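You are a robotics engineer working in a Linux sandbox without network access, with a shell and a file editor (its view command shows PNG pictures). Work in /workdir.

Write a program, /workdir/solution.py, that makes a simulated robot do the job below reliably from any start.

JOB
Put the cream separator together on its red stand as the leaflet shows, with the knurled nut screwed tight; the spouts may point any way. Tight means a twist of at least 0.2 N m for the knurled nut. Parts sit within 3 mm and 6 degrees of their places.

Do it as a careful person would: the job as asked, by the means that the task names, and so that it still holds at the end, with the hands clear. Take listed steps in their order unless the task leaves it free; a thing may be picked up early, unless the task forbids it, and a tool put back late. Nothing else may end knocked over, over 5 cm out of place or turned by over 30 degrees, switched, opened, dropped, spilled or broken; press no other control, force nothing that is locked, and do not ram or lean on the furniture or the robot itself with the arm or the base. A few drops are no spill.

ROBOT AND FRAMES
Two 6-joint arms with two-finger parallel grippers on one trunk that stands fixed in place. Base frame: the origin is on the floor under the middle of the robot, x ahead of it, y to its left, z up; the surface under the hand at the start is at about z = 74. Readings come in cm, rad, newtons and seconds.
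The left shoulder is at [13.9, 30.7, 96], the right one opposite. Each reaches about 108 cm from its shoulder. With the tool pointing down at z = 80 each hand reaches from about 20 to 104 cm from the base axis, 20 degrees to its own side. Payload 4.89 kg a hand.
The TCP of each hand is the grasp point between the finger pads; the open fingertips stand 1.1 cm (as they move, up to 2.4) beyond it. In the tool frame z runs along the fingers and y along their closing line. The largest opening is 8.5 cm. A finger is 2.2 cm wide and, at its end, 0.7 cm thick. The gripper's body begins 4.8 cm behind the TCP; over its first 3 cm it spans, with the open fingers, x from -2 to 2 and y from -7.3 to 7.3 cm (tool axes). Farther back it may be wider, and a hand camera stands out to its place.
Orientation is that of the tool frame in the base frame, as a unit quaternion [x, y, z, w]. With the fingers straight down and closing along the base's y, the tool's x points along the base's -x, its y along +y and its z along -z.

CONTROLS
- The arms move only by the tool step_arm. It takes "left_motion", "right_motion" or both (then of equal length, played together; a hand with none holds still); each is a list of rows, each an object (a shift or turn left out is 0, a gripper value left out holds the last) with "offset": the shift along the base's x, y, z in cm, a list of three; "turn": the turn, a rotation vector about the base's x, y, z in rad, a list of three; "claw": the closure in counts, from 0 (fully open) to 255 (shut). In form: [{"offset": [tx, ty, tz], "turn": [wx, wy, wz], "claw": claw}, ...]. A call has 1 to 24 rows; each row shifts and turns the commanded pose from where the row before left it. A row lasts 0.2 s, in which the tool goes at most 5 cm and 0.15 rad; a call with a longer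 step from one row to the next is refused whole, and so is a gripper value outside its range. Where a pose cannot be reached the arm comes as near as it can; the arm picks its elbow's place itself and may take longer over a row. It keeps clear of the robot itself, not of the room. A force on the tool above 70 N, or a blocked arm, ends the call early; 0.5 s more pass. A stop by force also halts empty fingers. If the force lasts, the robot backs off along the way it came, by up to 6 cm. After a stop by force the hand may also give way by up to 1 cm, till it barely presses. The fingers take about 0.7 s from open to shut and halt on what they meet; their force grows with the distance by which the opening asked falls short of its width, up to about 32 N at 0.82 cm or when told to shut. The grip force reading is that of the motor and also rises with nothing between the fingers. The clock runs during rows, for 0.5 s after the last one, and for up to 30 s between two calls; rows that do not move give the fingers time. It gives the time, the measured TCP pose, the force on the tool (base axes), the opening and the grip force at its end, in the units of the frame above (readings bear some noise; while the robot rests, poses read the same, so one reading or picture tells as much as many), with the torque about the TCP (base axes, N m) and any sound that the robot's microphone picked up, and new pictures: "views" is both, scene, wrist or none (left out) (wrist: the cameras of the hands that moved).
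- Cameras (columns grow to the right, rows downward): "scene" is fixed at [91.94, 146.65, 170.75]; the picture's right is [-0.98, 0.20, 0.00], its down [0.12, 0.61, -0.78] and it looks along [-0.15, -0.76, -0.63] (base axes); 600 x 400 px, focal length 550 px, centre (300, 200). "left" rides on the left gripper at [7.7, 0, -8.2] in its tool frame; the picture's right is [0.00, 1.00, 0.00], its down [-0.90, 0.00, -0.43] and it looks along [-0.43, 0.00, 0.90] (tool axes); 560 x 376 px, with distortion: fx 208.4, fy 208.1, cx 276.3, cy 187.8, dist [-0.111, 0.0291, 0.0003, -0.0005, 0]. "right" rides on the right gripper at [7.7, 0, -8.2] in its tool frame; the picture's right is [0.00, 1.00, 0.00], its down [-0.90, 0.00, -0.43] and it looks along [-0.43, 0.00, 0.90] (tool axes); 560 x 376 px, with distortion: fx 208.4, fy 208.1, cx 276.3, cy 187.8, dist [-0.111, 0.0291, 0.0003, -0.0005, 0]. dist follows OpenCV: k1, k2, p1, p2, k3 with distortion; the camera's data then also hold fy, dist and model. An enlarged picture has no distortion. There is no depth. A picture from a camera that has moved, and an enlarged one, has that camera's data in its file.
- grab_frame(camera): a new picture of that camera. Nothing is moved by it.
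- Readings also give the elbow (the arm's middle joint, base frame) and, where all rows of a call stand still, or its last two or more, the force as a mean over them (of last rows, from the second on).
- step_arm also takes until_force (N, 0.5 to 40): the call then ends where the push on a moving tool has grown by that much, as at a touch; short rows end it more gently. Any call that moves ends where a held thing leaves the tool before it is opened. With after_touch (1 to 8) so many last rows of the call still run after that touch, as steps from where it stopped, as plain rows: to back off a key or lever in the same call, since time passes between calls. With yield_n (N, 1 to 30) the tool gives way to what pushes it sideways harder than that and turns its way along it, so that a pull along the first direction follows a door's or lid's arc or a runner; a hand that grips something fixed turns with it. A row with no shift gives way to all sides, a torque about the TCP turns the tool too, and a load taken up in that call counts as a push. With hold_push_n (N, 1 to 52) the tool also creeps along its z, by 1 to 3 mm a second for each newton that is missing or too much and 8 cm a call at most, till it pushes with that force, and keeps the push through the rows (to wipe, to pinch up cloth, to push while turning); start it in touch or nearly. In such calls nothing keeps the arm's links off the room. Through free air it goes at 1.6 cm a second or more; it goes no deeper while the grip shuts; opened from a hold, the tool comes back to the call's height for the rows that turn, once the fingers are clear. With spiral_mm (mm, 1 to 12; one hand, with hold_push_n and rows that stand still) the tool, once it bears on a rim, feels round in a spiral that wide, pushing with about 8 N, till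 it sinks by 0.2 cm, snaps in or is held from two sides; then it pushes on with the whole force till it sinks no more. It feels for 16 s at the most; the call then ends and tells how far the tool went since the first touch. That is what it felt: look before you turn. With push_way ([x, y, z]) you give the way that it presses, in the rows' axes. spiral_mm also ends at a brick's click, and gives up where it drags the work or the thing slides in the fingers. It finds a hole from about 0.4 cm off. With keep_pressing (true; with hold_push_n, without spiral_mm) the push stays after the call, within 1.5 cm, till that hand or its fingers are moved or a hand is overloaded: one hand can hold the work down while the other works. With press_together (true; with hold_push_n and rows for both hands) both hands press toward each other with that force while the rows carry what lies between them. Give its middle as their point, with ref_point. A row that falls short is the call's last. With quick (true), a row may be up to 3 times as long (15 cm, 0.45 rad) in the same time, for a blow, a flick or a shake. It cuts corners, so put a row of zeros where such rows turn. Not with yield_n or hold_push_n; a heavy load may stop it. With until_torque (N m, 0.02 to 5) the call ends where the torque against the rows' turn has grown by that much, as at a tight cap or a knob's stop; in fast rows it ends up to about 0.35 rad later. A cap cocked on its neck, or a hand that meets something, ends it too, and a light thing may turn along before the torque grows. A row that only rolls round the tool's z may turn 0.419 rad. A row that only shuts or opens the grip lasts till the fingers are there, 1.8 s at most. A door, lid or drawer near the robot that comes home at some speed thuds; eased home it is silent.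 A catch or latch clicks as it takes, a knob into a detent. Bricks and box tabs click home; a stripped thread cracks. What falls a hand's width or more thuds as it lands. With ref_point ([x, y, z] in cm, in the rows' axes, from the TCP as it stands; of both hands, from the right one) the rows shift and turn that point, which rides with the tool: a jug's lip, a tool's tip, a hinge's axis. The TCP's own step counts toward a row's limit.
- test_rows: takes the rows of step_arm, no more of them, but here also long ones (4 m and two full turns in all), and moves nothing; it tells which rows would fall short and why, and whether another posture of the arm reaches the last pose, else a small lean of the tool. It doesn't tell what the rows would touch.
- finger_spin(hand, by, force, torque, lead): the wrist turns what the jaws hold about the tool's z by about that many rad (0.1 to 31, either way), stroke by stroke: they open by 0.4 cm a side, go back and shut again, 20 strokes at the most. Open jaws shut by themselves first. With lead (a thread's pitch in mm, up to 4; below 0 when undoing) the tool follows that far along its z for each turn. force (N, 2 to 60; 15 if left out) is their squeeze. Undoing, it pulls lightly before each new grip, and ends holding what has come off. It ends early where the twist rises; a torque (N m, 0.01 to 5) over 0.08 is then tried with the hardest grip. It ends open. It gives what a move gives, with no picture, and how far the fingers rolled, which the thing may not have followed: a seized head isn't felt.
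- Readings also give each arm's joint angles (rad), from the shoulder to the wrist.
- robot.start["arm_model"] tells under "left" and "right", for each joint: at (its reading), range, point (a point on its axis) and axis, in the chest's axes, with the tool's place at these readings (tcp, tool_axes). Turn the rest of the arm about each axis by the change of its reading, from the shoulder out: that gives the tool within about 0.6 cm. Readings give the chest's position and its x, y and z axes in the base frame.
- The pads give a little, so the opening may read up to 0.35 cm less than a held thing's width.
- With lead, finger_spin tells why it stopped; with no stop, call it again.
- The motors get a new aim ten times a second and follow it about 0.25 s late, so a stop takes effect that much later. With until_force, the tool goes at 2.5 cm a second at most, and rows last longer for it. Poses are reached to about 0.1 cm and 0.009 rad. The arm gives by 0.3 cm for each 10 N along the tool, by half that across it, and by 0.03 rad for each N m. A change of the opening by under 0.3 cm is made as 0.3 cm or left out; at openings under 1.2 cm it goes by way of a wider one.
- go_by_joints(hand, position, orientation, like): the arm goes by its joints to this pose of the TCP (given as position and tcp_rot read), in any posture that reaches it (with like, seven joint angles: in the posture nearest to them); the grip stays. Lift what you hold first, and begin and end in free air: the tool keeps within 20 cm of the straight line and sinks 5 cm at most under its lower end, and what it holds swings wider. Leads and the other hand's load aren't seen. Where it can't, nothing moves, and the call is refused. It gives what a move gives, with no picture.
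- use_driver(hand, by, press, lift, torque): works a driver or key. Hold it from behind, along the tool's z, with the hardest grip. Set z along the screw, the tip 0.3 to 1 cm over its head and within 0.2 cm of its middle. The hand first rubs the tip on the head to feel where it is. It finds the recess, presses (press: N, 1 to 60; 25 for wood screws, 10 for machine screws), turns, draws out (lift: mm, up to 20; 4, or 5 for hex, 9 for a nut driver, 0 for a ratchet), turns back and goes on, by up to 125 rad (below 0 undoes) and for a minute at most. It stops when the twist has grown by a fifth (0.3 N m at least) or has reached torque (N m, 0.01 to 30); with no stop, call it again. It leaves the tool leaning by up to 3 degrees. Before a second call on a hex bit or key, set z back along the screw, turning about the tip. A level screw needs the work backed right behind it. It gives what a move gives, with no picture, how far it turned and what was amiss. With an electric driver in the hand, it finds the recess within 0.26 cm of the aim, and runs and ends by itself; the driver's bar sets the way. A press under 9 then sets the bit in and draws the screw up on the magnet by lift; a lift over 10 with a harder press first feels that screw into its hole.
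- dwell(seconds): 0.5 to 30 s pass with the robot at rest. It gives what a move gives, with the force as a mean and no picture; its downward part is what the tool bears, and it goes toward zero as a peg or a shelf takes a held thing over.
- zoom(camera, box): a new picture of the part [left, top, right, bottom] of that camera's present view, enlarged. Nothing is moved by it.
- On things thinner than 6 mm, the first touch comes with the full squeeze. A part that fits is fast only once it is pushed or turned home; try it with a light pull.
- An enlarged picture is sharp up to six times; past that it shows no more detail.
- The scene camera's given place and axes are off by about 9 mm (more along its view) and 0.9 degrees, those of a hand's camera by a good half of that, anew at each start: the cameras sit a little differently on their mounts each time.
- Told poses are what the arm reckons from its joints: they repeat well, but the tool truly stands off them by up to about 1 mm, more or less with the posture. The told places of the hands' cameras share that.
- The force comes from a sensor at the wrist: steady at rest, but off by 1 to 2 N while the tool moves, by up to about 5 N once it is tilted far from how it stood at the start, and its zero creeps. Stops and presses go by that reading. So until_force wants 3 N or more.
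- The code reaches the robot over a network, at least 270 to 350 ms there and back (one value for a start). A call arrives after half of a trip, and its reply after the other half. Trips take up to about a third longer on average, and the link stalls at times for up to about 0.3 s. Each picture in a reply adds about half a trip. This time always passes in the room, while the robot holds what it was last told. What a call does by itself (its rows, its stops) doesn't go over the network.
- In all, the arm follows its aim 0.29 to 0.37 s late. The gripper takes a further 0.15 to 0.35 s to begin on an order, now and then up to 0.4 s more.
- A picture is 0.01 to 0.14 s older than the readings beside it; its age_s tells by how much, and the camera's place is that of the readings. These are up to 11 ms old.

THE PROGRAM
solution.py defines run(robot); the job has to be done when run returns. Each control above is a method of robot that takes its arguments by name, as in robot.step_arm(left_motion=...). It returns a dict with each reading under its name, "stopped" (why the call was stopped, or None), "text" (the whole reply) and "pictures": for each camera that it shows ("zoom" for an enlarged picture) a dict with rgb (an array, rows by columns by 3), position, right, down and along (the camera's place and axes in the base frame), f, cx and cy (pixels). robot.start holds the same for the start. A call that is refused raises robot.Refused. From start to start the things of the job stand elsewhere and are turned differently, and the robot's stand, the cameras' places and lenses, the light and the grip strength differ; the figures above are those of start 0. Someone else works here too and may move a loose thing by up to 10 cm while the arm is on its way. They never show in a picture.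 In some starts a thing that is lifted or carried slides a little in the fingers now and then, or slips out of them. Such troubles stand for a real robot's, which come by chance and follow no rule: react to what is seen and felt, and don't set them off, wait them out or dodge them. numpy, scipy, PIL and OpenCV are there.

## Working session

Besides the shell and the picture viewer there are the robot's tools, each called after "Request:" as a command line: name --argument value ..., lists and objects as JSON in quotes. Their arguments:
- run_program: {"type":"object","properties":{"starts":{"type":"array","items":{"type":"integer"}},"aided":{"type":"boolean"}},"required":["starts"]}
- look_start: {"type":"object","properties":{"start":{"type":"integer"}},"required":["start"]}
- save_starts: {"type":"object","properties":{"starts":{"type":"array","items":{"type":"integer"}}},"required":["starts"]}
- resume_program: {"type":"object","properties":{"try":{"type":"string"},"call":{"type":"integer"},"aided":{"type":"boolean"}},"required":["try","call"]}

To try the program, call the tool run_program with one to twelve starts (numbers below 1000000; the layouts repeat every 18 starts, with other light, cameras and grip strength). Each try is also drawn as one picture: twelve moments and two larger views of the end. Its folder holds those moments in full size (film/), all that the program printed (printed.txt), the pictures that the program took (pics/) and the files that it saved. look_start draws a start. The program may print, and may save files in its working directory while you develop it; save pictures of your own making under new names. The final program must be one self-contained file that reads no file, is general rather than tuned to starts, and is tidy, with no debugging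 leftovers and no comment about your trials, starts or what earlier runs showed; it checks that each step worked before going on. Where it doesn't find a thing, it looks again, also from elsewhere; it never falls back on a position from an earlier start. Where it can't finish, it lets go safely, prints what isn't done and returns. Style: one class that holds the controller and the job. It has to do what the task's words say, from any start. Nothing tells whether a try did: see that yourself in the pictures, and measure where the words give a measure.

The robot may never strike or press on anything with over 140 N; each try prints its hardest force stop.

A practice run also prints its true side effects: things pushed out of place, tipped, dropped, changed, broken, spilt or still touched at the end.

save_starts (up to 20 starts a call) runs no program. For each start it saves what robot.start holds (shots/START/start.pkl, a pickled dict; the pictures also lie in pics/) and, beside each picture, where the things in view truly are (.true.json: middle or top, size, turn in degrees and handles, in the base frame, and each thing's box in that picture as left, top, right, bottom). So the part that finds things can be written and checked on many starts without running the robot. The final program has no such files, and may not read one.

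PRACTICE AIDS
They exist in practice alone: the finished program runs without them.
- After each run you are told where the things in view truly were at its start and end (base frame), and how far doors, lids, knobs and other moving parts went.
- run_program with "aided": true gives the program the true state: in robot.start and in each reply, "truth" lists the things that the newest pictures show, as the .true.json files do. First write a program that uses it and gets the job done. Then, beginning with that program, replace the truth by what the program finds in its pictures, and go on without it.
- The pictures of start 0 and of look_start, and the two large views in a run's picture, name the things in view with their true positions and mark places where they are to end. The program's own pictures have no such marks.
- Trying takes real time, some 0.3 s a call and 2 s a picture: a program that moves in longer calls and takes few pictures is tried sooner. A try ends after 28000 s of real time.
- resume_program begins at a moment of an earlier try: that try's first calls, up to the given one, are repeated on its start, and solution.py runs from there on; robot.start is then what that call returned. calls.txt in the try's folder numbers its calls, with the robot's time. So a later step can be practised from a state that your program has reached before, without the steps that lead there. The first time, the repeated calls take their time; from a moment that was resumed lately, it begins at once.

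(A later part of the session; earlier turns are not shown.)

Request:
run_program --starts '[132,133,134,135,136,137,138,139,140,141]'

```text
start 132: the program ran to its end; ended at 774 s after 334 calls; force stops 0; side effects: none; picture: runs/036_start132/film.png
truly, at the start (base frame, cm): bowl bottom middle [51.1, 33.6, 78.6], turned -164.0 degrees; rubber ring middle [66.1, 2.9, 76.1], turned -109.0 degrees; skimming disc middle [42.3, 21.5, 77.5], turned -135.0 degrees; skimming disc middle [36.3, 15.4, 77.5], turned -135.0 degrees; skimming disc middle [30.3, 9.4, 77.5], turned -135.0 degrees; skimming disc middle [48.3, 15.5, 77.5], turned -135.0 degrees; skimming disc middle [42.3, 9.5, 77.5], turned -135.0 degrees; necked disc middle [36.4, 3.4, 78.2], turned -135.0 degrees; bowl hood middle [60.5, 20.3, 77.6], turned -132.0 degrees; skim milk spout middle [108.4, 51.9, 77.5], turned -135.0 degrees; cream spout middle [83.1, 42.2, 75.6], turned 50.0 degrees; float chamber middle [76.4, 57.3, 76.3], turned -147.0 degrees; float middle [63.8, 42.2, 75.4], turned -149.0 degrees; milk tank middle [93.7, 65.4, 77.9], turned -139.0 degrees; tap plug middle [52.8, 0.3, 79.5], turned -148.0 degrees; knurled nut middle [44.9, -9.7, 74.6], turned -99.0 degrees
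truly, at the end (base frame, cm): bowl bottom middle [69.6, 32.9, 87.1], turned -165.0 degrees; bowl hood middle [69.6, 32.9, 86.8], turned -133.0 degrees; skim milk spout middle [67.1, 31.5, 85.6], turned -150.0 degrees; cream spout middle [70.7, 35.1, 90.1], turned 65.0 degrees; float chamber middle [69.6, 32.9, 93.4], turned -166.0 degrees; float middle [69.8, 33.0, 94.0], turned -149.0 degrees; milk tank middle [69.6, 32.8, 99.0], turned -137.0 degrees; tap plug middle [69.7, 32.8, 101.1], turned -148.0 degrees; knurled nut middle [69.6, 32.9, 91.0], turned -107.0 degrees
Trying again: the skimming disc slipped from the fingers
The separator is put together.

start 133: the program ran to its end; ended at 771 s after 321 calls; force stops 0; side effects: none; picture: runs/036_start133/film.png
truly, at the start (base frame, cm): bowl bottom middle [58.6, -11.2, 78.6], turned -172.0 degrees; rubber ring middle [45.9, -36.6, 76.1], turned -178.0 degrees; skimming disc middle [43.5, -13.1, 77.5], turned -180.0 degrees; skimming disc middle [35.0, -13.1, 77.5], turned -180.0 degrees; skimming disc middle [26.5, -13.1, 77.5], turned -180.0 degrees; skimming disc middle [43.5, -21.6, 77.5], turned -180.0 degrees; skimming disc middle [35.0, -21.6, 77.5], turned -180.0 degrees; necked disc middle [26.5, -21.6, 78.2], turned -180.0 degrees; bowl hood middle [56.7, -24.5, 77.6], turned -151.0 degrees; skim milk spout middle [108.5, -51.9, 77.5], turned -159.0 degrees; cream spout middle [93.0, -32.2, 75.6], turned -6.0 degrees; float chamber middle [92.1, -14.1, 76.3], turned -169.0 degrees; float middle [78.6, -9.8, 75.4], turned -179.0 degrees; milk tank middle [111.4, -21.6, 77.9], turned -177.0 degrees; tap plug middle [31.8, -31.3, 79.5], turned 159.0 degrees; knurled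 nut middle [35.8, -49.7, 74.6], turned -144.0 degrees
truly, at the end (base frame, cm): bowl bottom middle [72.5, -26.0, 87.1], turned -172.0 degrees; rubber ring middle [72.5, -26.0, 83.0], turned -147.0 degrees; skimming disc middle [72.5, -26.0, 85.4], turned -145.0 degrees; skimming disc middle [72.5, -26.1, 86.4], turned -147.0 degrees; skimming disc middle [72.6, -26.1, 85.0], turned -169.0 degrees; skimming disc middle [72.4, -26.1, 85.9], turned -168.0 degrees; bowl hood middle [72.6, -26.1, 86.8], turned -155.0 degrees; skim milk spout middle [70.1, -24.4, 85.6], turned 146.0 degrees; cream spout middle [74.8, -26.7, 90.1], turned -14.0 degrees; float chamber middle [72.4, -26.0, 93.4], turned 168.0 degrees; float middle [72.5, -25.8, 94.0], turned 179.0 degrees; milk tank middle [72.4, -26.0, 99.0], turned 179.0 degrees; tap plug middle [72.5, -26.0, 101.0], turned 156.0 degrees; separator leaflet middle [73.8, -51.0, 87.3], turned 180.0 degrees; ring rest middle [45.9, -36.6, 75.0], turned -178.0 degrees
The separator is put together.

start 134: the program ran to its end; ended at 688 s after 295 calls; force stops 0; side effects: none; picture: runs/036_start134/film.png
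truly, at the start (base frame, cm): bowl bottom middle [50.4, 30.8, 78.6], turned -118.0 degrees; rubber ring middle [59.0, 5.6, 76.1], turned -122.0 degrees; skimming disc middle [44.0, 21.2, 77.5], turned -135.0 degrees; skimming disc middle [37.9, 15.3, 77.5], turned -135.0 degrees; skimming disc middle [31.8, 9.3, 77.5], turned -135.0 degrees; skimming disc middle [49.9, 15.2, 77.5], turned -135.0 degrees; skimming disc middle [43.9, 9.2, 77.5], turned -135.0 degrees; necked disc middle [37.8, 3.3, 78.2], turned -135.0 degrees; bowl hood middle [61.7, 22.2, 77.6], turned -124.0 degrees; skim milk spout middle [111.0, 48.1, 77.5], turned -135.0 degrees; cream spout middle [87.6, 45.2, 75.6], turned 45.0 degrees; float chamber middle [75.1, 52.9, 76.3], turned -126.0 degrees; float middle [65.8, 41.9, 75.4], turned -118.0 degrees; milk tank middle [93.3, 65.1, 77.9], turned -138.0 degrees; tap plug middle [49.8, 0.4, 79.5], turned -121.0 degrees; knurled nut middle [61.6, -13.6, 74.6], turned -99.0 degrees
truly, at the end (base frame, cm): skim milk spout middle [68.0, 30.4, 85.6], turned -122.0 degrees; cream spout middle [71.4, 34.5, 90.1], turned 43.0 degrees; float chamber middle [69.5, 32.8, 93.4], turned -111.0 degrees; float middle [69.6, 32.9, 94.0], turned -118.0 degrees; milk tank middle [69.6, 32.8, 99.0], turned -137.0 degrees; tap plug middle [69.6, 32.9, 101.0], turned -121.0 degrees
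The separator is put together.

start 135: the program ran to its end; ended at 846 s after 378 calls; force stops 0; side effects: sep tank on the floor; picture: runs/036_start135/film.png
truly, at the start (base frame, cm): bowl bottom middle [53.8, 35.5, 78.6], turned -150.0 degrees; rubber ring middle [56.3, 5.5, 76.1], turned -132.0 degrees; skimming disc middle [41.3, 23.8, 77.5], turned -124.0 degrees; skimming disc middle [36.5, 16.8, 77.5], turned -124.0 degrees; skimming disc middle [31.7, 9.8, 77.5], turned -124.0 degrees; skimming disc middle [48.3, 19.0, 77.5], turned -124.0 degrees; skimming disc middle [43.5, 12.0, 77.5], turned -124.0 degrees; necked disc middle [38.7, 5.0, 78.2], turned -124.0 degrees; bowl hood middle [64.4, 21.4, 77.6], turned -156.0 degrees; skim milk spout middle [110.2, 41.7, 77.5], turned -104.0 degrees; cream spout middle [85.1, 46.6, 75.6], turned 46.0 degrees; float chamber middle [72.2, 54.1, 76.3], turned -132.0 degrees; float middle [62.8, 42.4, 75.4], turned -111.0 degrees; milk tank middle [91.4, 67.2, 77.9], turned -131.0 degrees; tap plug middle [49.0, -3.2, 79.5], turned -155.0 degrees; knurled nut middle [52.7, -15.1, 74.6], turned -169.0 degrees
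truly, at the end (base frame, cm): skim milk spout middle [69.0, 30.1, 85.6], turned -102.0 degrees; cream spout middle [71.3, 34.8, 90.1], turned 48.0 degrees; float chamber middle [69.6, 33.0, 93.4], turned -117.0 degrees; float middle [69.6, 32.7, 94.0], turned -111.0 degrees; tap plug middle [49.0, -3.2, 79.5], turned -155.0 degrees
Trying again: the skimming disc slipped from the fingers
Trying again: the milk tank slipped from the fingers
Not finished: the milk tank is nowhere to be seen. Not fitted: milk tank, tap plug.

start 136: the program ran to its end; ended at 691 s after 306 calls; force stops 0; side effects: none; picture: runs/036_start136/film.png
truly, at the start (base frame, cm): bowl bottom middle [54.1, 32.6, 78.6], turned -137.0 degrees; rubber ring middle [61.2, 8.1, 76.1], turned -141.0 degrees; skimming disc middle [42.7, 23.2, 77.5], turned -131.0 degrees; skimming disc middle [37.2, 16.8, 77.5], turned -131.0 degrees; skimming disc middle [31.7, 10.4, 77.5], turned -131.0 degrees; skimming disc middle [49.2, 17.7, 77.5], turned -131.0 degrees; skimming disc middle [43.6, 11.3, 77.5], turned -131.0 degrees; necked disc middle [38.1, 4.8, 78.2], turned -131.0 degrees; bowl hood middle [60.3, 22.3, 77.6], turned -133.0 degrees; skim milk spout middle [110.7, 47.2, 77.5], turned -123.0 degrees; cream spout middle [85.1, 43.6, 75.6], turned 50.0 degrees; float chamber middle [74.3, 53.2, 76.3], turned -132.0 degrees; float middle [64.0, 43.7, 75.4], turned -126.0 degrees; milk tank middle [97.6, 61.0, 77.9], turned -130.0 degrees; tap plug middle [53.2, -1.5, 79.5], turned -171.0 degrees; knurled nut middle [63.9, -6.3, 74.6], turned -109.0 degrees
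truly, at the end (base frame, cm): bowl hood middle [69.6, 33.0, 86.8], turned -132.0 degrees; skim milk spout middle [68.1, 30.4, 85.6], turned -121.0 degrees; cream spout middle [70.6, 35.1, 90.1], turned 65.0 degrees; float chamber middle [69.6, 32.8, 93.4], turned -147.0 degrees; float middle [69.6, 32.8, 94.0], turned -126.0 degrees; milk tank middle [69.7, 32.8, 99.0], turned -128.0 degrees; tap plug middle [69.7, 32.9, 101.1], turned -171.0 degrees
The separator is put together.

start 137: the program ran to its end; ended at 701 s after 310 calls; force stops 0; side effects: none; picture: runs/036_start137/film.png
truly, at the start (base frame, cm): bowl bottom middle [53.8, 33.5, 78.6], turned -121.0 degrees; rubber ring middle [61.0, 3.6, 76.1], turned -156.0 degrees; skimming disc middle [45.1, 23.1, 77.5], turned -132.0 degrees; skimming disc middle [39.4, 16.8, 77.5], turned -132.0 degrees; skimming disc middle [33.7, 10.4, 77.5], turned -132.0 degrees; skimming disc middle [51.4, 17.4, 77.5], turned -132.0 degrees; skimming disc middle [45.7, 11.1, 77.5], turned -132.0 degrees; necked disc middle [40.0, 4.7, 78.2], turned -132.0 degrees; bowl hood middle [62.5, 22.5, 77.6], turned -111.0 degrees; skim milk spout middle [107.1, 44.5, 77.5], turned -139.0 degrees; cream spout middle [87.6, 45.2, 75.6], turned 45.0 degrees; float chamber middle [73.9, 53.9, 76.3], turned -123.0 degrees; float middle [63.8, 43.6, 75.4], turned -116.0 degrees; milk tank middle [93.3, 64.4, 77.9], turned -135.0 degrees; tap plug middle [50.8, -5.8, 79.5], turned -173.0 degrees; knurled nut middle [42.6, -9.0, 74.6], turned -139.0 degrees
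truly, at the end (base frame, cm): bowl hood middle [69.7, 32.8, 86.8], turned -113.0 degrees; skim milk spout middle [66.7, 32.5, 85.6], turned -172.0 degrees; cream spout middle [70.7, 35.1, 90.1], turned 64.0 degrees; float chamber middle [69.6, 32.9, 93.4], turned -133.0 degrees; float middle [69.5, 33.0, 94.0], turned -116.0 degrees; milk tank middle [69.6, 32.9, 99.0], turned -143.0 degrees; tap plug middle [69.6, 32.9, 101.1], turned -173.0 degrees
Trying again: the skim milk spout slipped from the fingers
The separator is put together.

start 138: the program ran to its end; ended at 699 s after 296 calls; force stops 0; side effects: none; picture: runs/036_start138/film.png
truly, at the start (base frame, cm): bowl bottom middle [53.6, 36.7, 78.6], turned -155.0 degrees; rubber ring middle [59.9, 4.0, 76.1], turned -146.0 degrees; skimming disc middle [44.7, 23.4, 77.5], turned -139.0 degrees; skimming disc middle [38.2, 17.9, 77.5], turned -139.0 degrees; skimming disc middle [31.8, 12.3, 77.5], turned -139.0 degrees; skimming disc middle [50.2, 17.0, 77.5], turned -139.0 degrees; skimming disc middle [43.8, 11.4, 77.5], turned -139.0 degrees; necked disc middle [37.4, 5.9, 78.2], turned -139.0 degrees; bowl hood middle [65.5, 20.5, 77.6], turned -155.0 degrees; skim milk spout middle [110.3, 47.4, 77.5], turned -138.0 degrees; cream spout middle [86.6, 43.1, 75.6], turned 48.0 degrees; float chamber middle [75.2, 53.5, 76.3], turned -152.0 degrees; float middle [68.2, 43.2, 75.4], turned -126.0 degrees; milk tank middle [91.4, 67.9, 77.9], turned -131.0 degrees; tap plug middle [50.7, -0.1, 79.5], turned -132.0 degrees; knurled nut middle [44.0, -8.0, 74.6], turned -142.0 degrees
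truly, at the end (base frame, cm): bowl hood middle [69.6, 32.9, 86.8], turned -156.0 degrees; skim milk spout middle [68.8, 30.1, 85.6], turned -107.0 degrees; cream spout middle [70.6, 35.1, 90.1], turned 65.0 degrees; float chamber middle [69.5, 32.9, 93.4], turned -165.0 degrees; float middle [69.6, 32.8, 94.0], turned -126.0 degrees; milk tank middle [69.6, 32.8, 99.0], turned -126.0 degrees; tap plug middle [69.6, 32.7, 101.1], turned -132.0 degrees
The separator is put together.

start 139: the program ran to its end; ended at 683 s after 292 calls; force stops 0; side effects: none; picture: runs/036_start139/film.png
truly, at the start (base frame, cm): bowl bottom middle [54.4, 33.2, 78.6], turned -117.0 degrees; rubber ring middle [58.8, 5.8, 76.1], turned -138.0 degrees; skimming disc middle [42.1, 20.9, 77.5], turned -134.0 degrees; skimming disc middle [36.1, 14.8, 77.5], turned -134.0 degrees; skimming disc middle [30.2, 8.7, 77.5], turned -134.0 degrees; skimming disc middle [48.2, 15.0, 77.5], turned -134.0 degrees; skimming disc middle [42.2, 8.9, 77.5], turned -134.0 degrees; necked disc middle [36.3, 2.8, 78.2], turned -134.0 degrees; bowl hood middle [65.1, 17.0, 77.6], turned -117.0 degrees; skim milk spout middle [111.2, 41.9, 77.5], turned -109.0 degrees; cream spout middle [86.0, 41.4, 75.6], turned 52.0 degrees; float chamber middle [76.8, 53.4, 76.3], turned -138.0 degrees; float middle [66.3, 45.4, 75.4], turned -162.0 degrees; milk tank middle [90.8, 67.6, 77.9], turned -131.0 degrees; tap plug middle [45.8, -1.9, 79.5], turned -139.0 degrees; knurled nut middle [64.1, -10.5, 74.6], turned -159.0 degrees
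truly, at the end (base frame, cm): bowl hood middle [69.6, 32.8, 86.8], turned -116.0 degrees; skim milk spout middle [68.0, 30.5, 85.6], turned -124.0 degrees; cream spout middle [70.6, 35.2, 90.1], turned 67.0 degrees; float chamber middle [69.6, 33.0, 93.4], turned -153.0 degrees; float middle [69.6, 32.9, 94.0], turned -163.0 degrees; milk tank middle [69.5, 33.0, 99.0], turned -135.0 degrees; tap plug middle [69.5, 32.9, 101.1], turned -139.0 degrees; knurled nut middle [69.6, 32.9, 91.0], turned -159.0 degrees
The separator is put together.

start 140: the program ran to its end; ended at 699 s after 308 calls; force stops 0; side effects: none; picture: runs/036_start140/film.png
truly, at the start (base frame, cm): bowl bottom middle [57.6, 36.3, 78.6], turned -111.0 degrees; rubber ring middle [58.4, 6.0, 76.1], turned -131.0 degrees; skimming disc middle [42.1, 22.5, 77.5], turned -131.0 degrees; skimming disc middle [36.5, 16.0, 77.5], turned -131.0 degrees; skimming disc middle [31.0, 9.6, 77.5], turned -131.0 degrees; skimming disc middle [48.5, 16.9, 77.5], turned -131.0 degrees; skimming disc middle [42.9, 10.5, 77.5], turned -131.0 degrees; necked disc middle [37.4, 4.0, 78.2], turned -131.0 degrees; bowl hood middle [61.8, 20.3, 77.6], turned -151.0 degrees; skim milk spout middle [110.1, 42.4, 77.5], turned -153.0 degrees; cream spout middle [85.3, 42.8, 75.6], turned 43.0 degrees; float chamber middle [77.4, 55.9, 76.3], turned -124.0 degrees; float middle [66.3, 45.2, 75.4], turned -114.0 degrees; milk tank middle [93.2, 66.1, 77.9], turned -133.0 degrees; tap plug middle [59.2, -7.2, 79.5], turned -140.0 degrees; knurled nut middle [43.2, -7.6, 74.6], turned -124.0 degrees
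truly, at the end (base frame, cm): bowl bottom middle [69.6, 32.8, 87.1], turned -127.0 degrees; bowl hood middle [69.6, 32.8, 86.8], turned -151.0 degrees; skim milk spout middle [67.1, 31.5, 85.6], turned -151.0 degrees; cream spout middle [70.9, 35.1, 90.1], turned 59.0 degrees; float chamber middle [69.6, 33.0, 93.4], turned -123.0 degrees; float middle [69.8, 33.1, 94.0], turned -113.0 degrees; milk tank middle [69.6, 33.0, 99.0], turned -135.0 degrees; tap plug middle [69.6, 33.0, 101.1], turned -140.0 degrees; knurled nut middle [69.6, 32.8, 91.0], turned -129.0 degrees
Trying again: the fingers did not close on the bowl hood
Trying again: the bowl hood is not where it was
The separator is put together.

start 141: the program ran to its end; ended at 859 s after 379 calls; force stops 0; side effects: none; picture: runs/036_start141/film.png
truly, at the start (base frame, cm): bowl bottom middle [48.2, 30.4, 78.6], turned -140.0 degrees; rubber ring middle [57.7, 6.0, 76.1], turned -135.0 degrees; skimming disc middle [42.6, 19.5, 77.5], turned -137.0 degrees; skimming disc middle [36.4, 13.7, 77.5], turned -137.0 degrees; skimming disc middle [30.2, 7.9, 77.5], turned -137.0 degrees; skimming disc middle [48.4, 13.4, 77.5], turned -137.0 degrees; skimming disc middle [42.2, 7.5, 77.5], turned -137.0 degrees; necked disc middle [36.0, 1.7, 78.2], turned -137.0 degrees; bowl hood middle [64.9, 20.2, 77.6], turned -171.0 degrees; skim milk spout middle [107.6, 42.9, 77.5], turned -139.0 degrees; cream spout middle [85.8, 43.6, 75.6], turned 66.0 degrees; float chamber middle [77.4, 58.2, 76.3], turned -131.0 degrees; float middle [57.4, 37.1, 75.4], turned -166.0 degrees; milk tank middle [95.2, 65.0, 77.9], turned -138.0 degrees; tap plug middle [53.9, -6.5, 79.5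], turned -132.0 degrees; knurled nut middle [57.9, -11.2, 74.6], turned -169.0 degrees
truly, at the end (base frame, cm): bowl hood middle [69.6, 32.7, 86.8], turned -175.0 degrees; skim milk spout middle [68.0, 30.4, 85.6], turned -124.0 degrees; cream spout middle [70.6, 35.1, 90.1], turned 66.0 degrees; float chamber middle [69.6, 32.9, 93.4], turned -147.0 degrees; milk tank middle [69.6, 32.9, 99.0], turned -139.0 degrees; tap plug middle [69.6, 32.9, 101.1], turned -132.0 degrees
Trying again: the bowl bottom slipped from the fingers
Trying again: the knurled nut slipped from the fingers
Trying again: the knurled nut is not where it was
Trying again: the knurled nut was laid down, to take it in a better grip
The separator is put together.
```

```bash
cd /workdir && cmp solution.py final_v4.py && echo same && python3 -m py_compile solution.py && wc -l solution.py && grep -nE "open\(|truth|pickle|imwrite|\.save\(|np\.load" solution.py; grep -n "^class \|^def " solution.py; ls runs | grep 036; ls runs/036_start135 runs/036_start141; tail -25 runs/036_start135/printed.txt
```

```text
same
1776 solution.py
115:def combinations(*choices):
120:def spin(vector):
126:def frame(origin, axes=np.eye(3)):
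133:def carry(frames, points):
138:def norm(vectors):
142:def unit(vectors):
146:def circle(radius, height, angles):
150:def swing(axis):
155:def upright(pose):
160:def turned(angles):
165:def tool_frames(poses):
170:def fingertip(gap):
175:def extent(kind):
180:def is_wide(kind):
184:def tilt_of(pose):
188:def shows_knurl(kind, pose):
192:def middle_of(kind, pose):
196:def lowest(kind, pose):
202:def laid(kind, axes):
209:def hold_for(kind, pose):
215:class Assembler:
1775:def run(robot):
036_start132
036_start133
036_start134
036_start135
036_start136
036_start137
036_start138
036_start139
036_start140
036_start141
runs/036_start135:
calls.txt
film
film.png
pics
printed.txt
solution.py

runs/036_start141:
calls.txt
film
film.png
pics
printed.txt
solution.py
Trying again: the skimming disc slipped from the fingers
Trying again: the milk tank slipped from the fingers
Not finished: the milk tank is nowhere to be seen. Not fitted: milk tank, tap plug.
```

View /workdir/runs/036_start141/film.png

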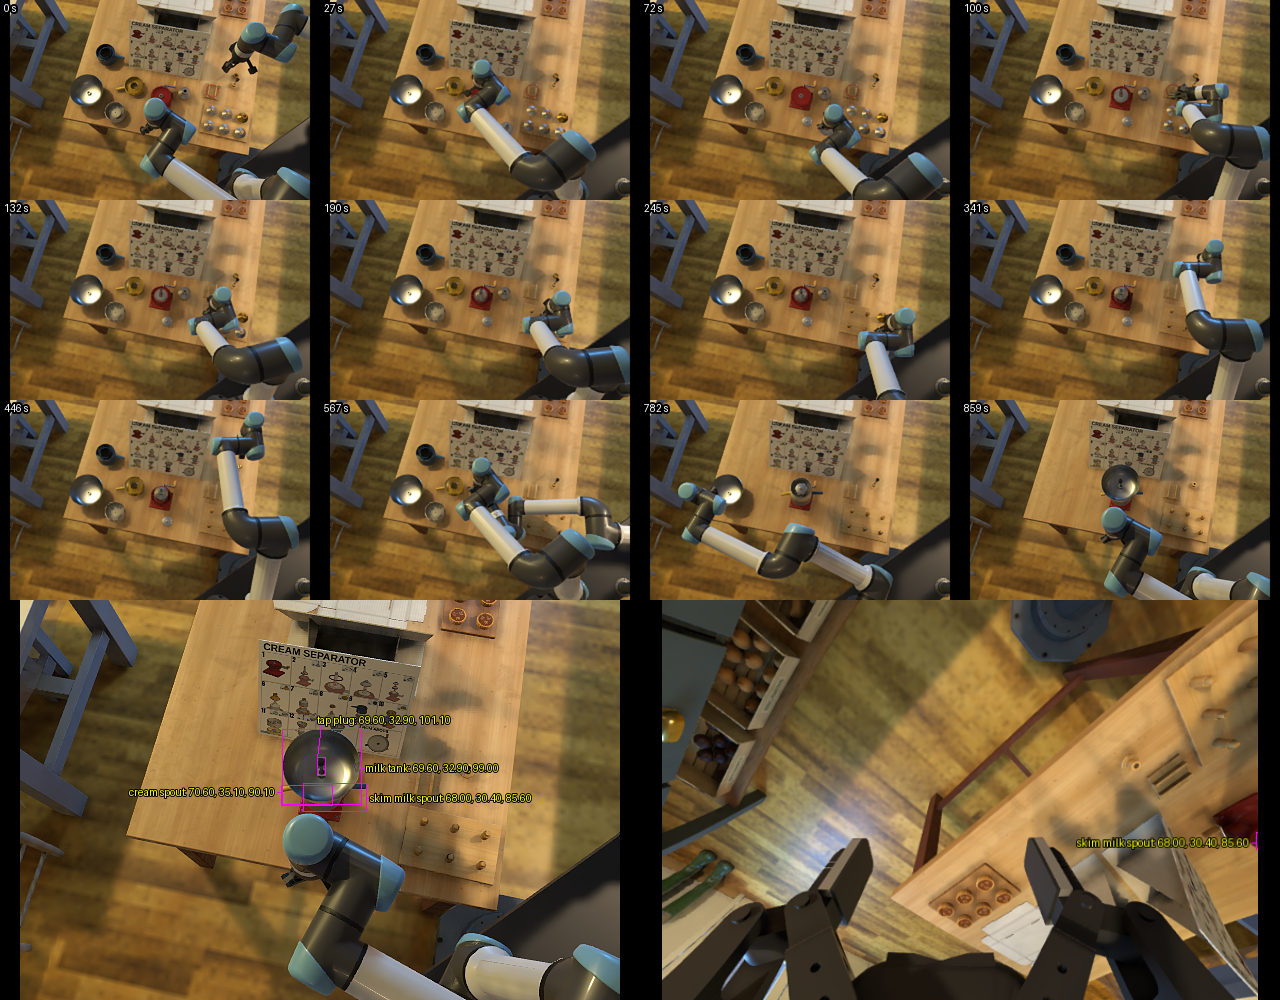

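View /workdir/runs/036_start135/film.png

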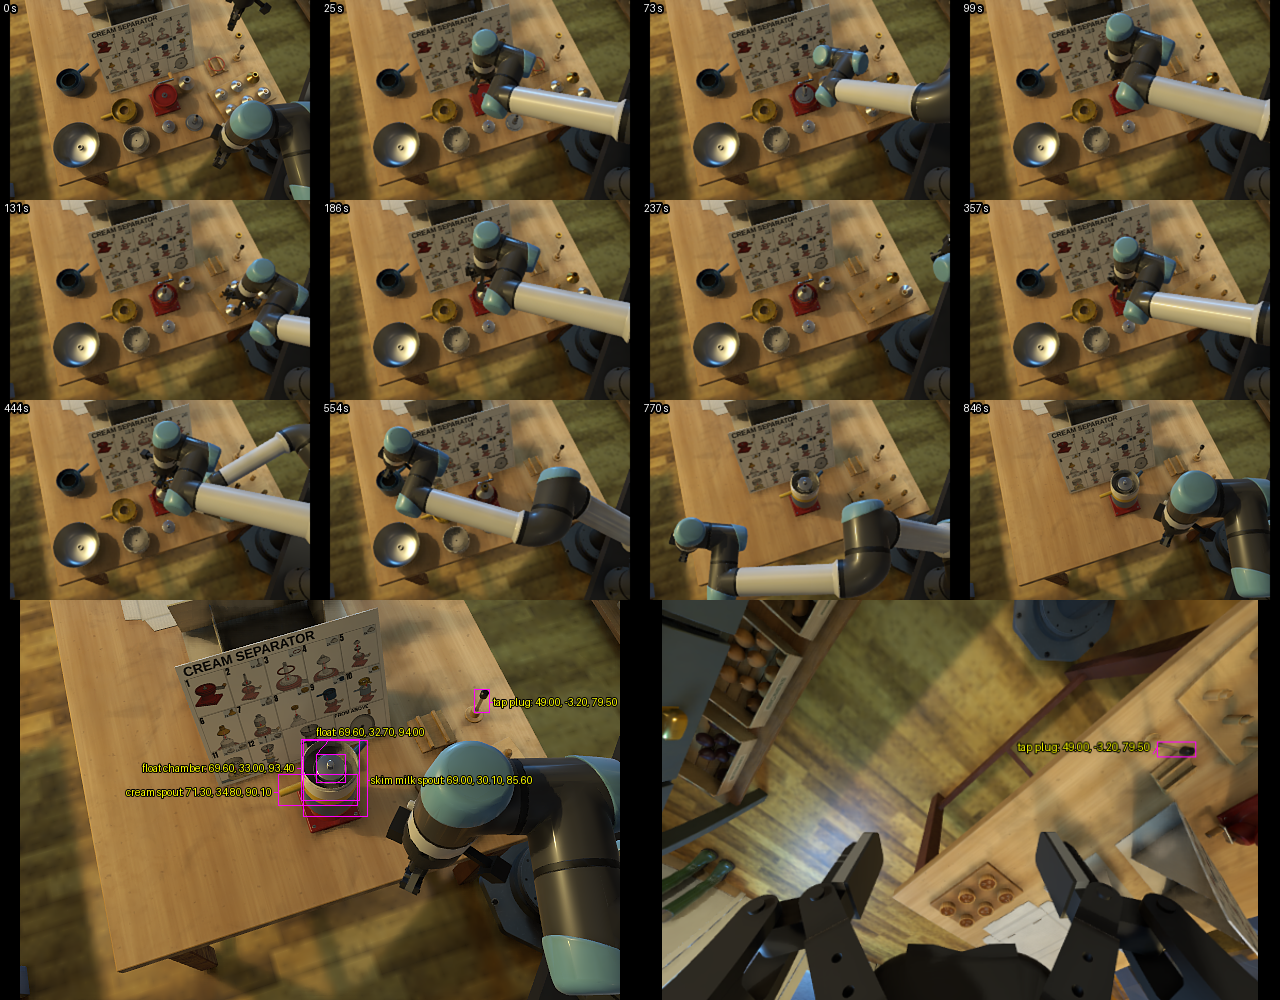

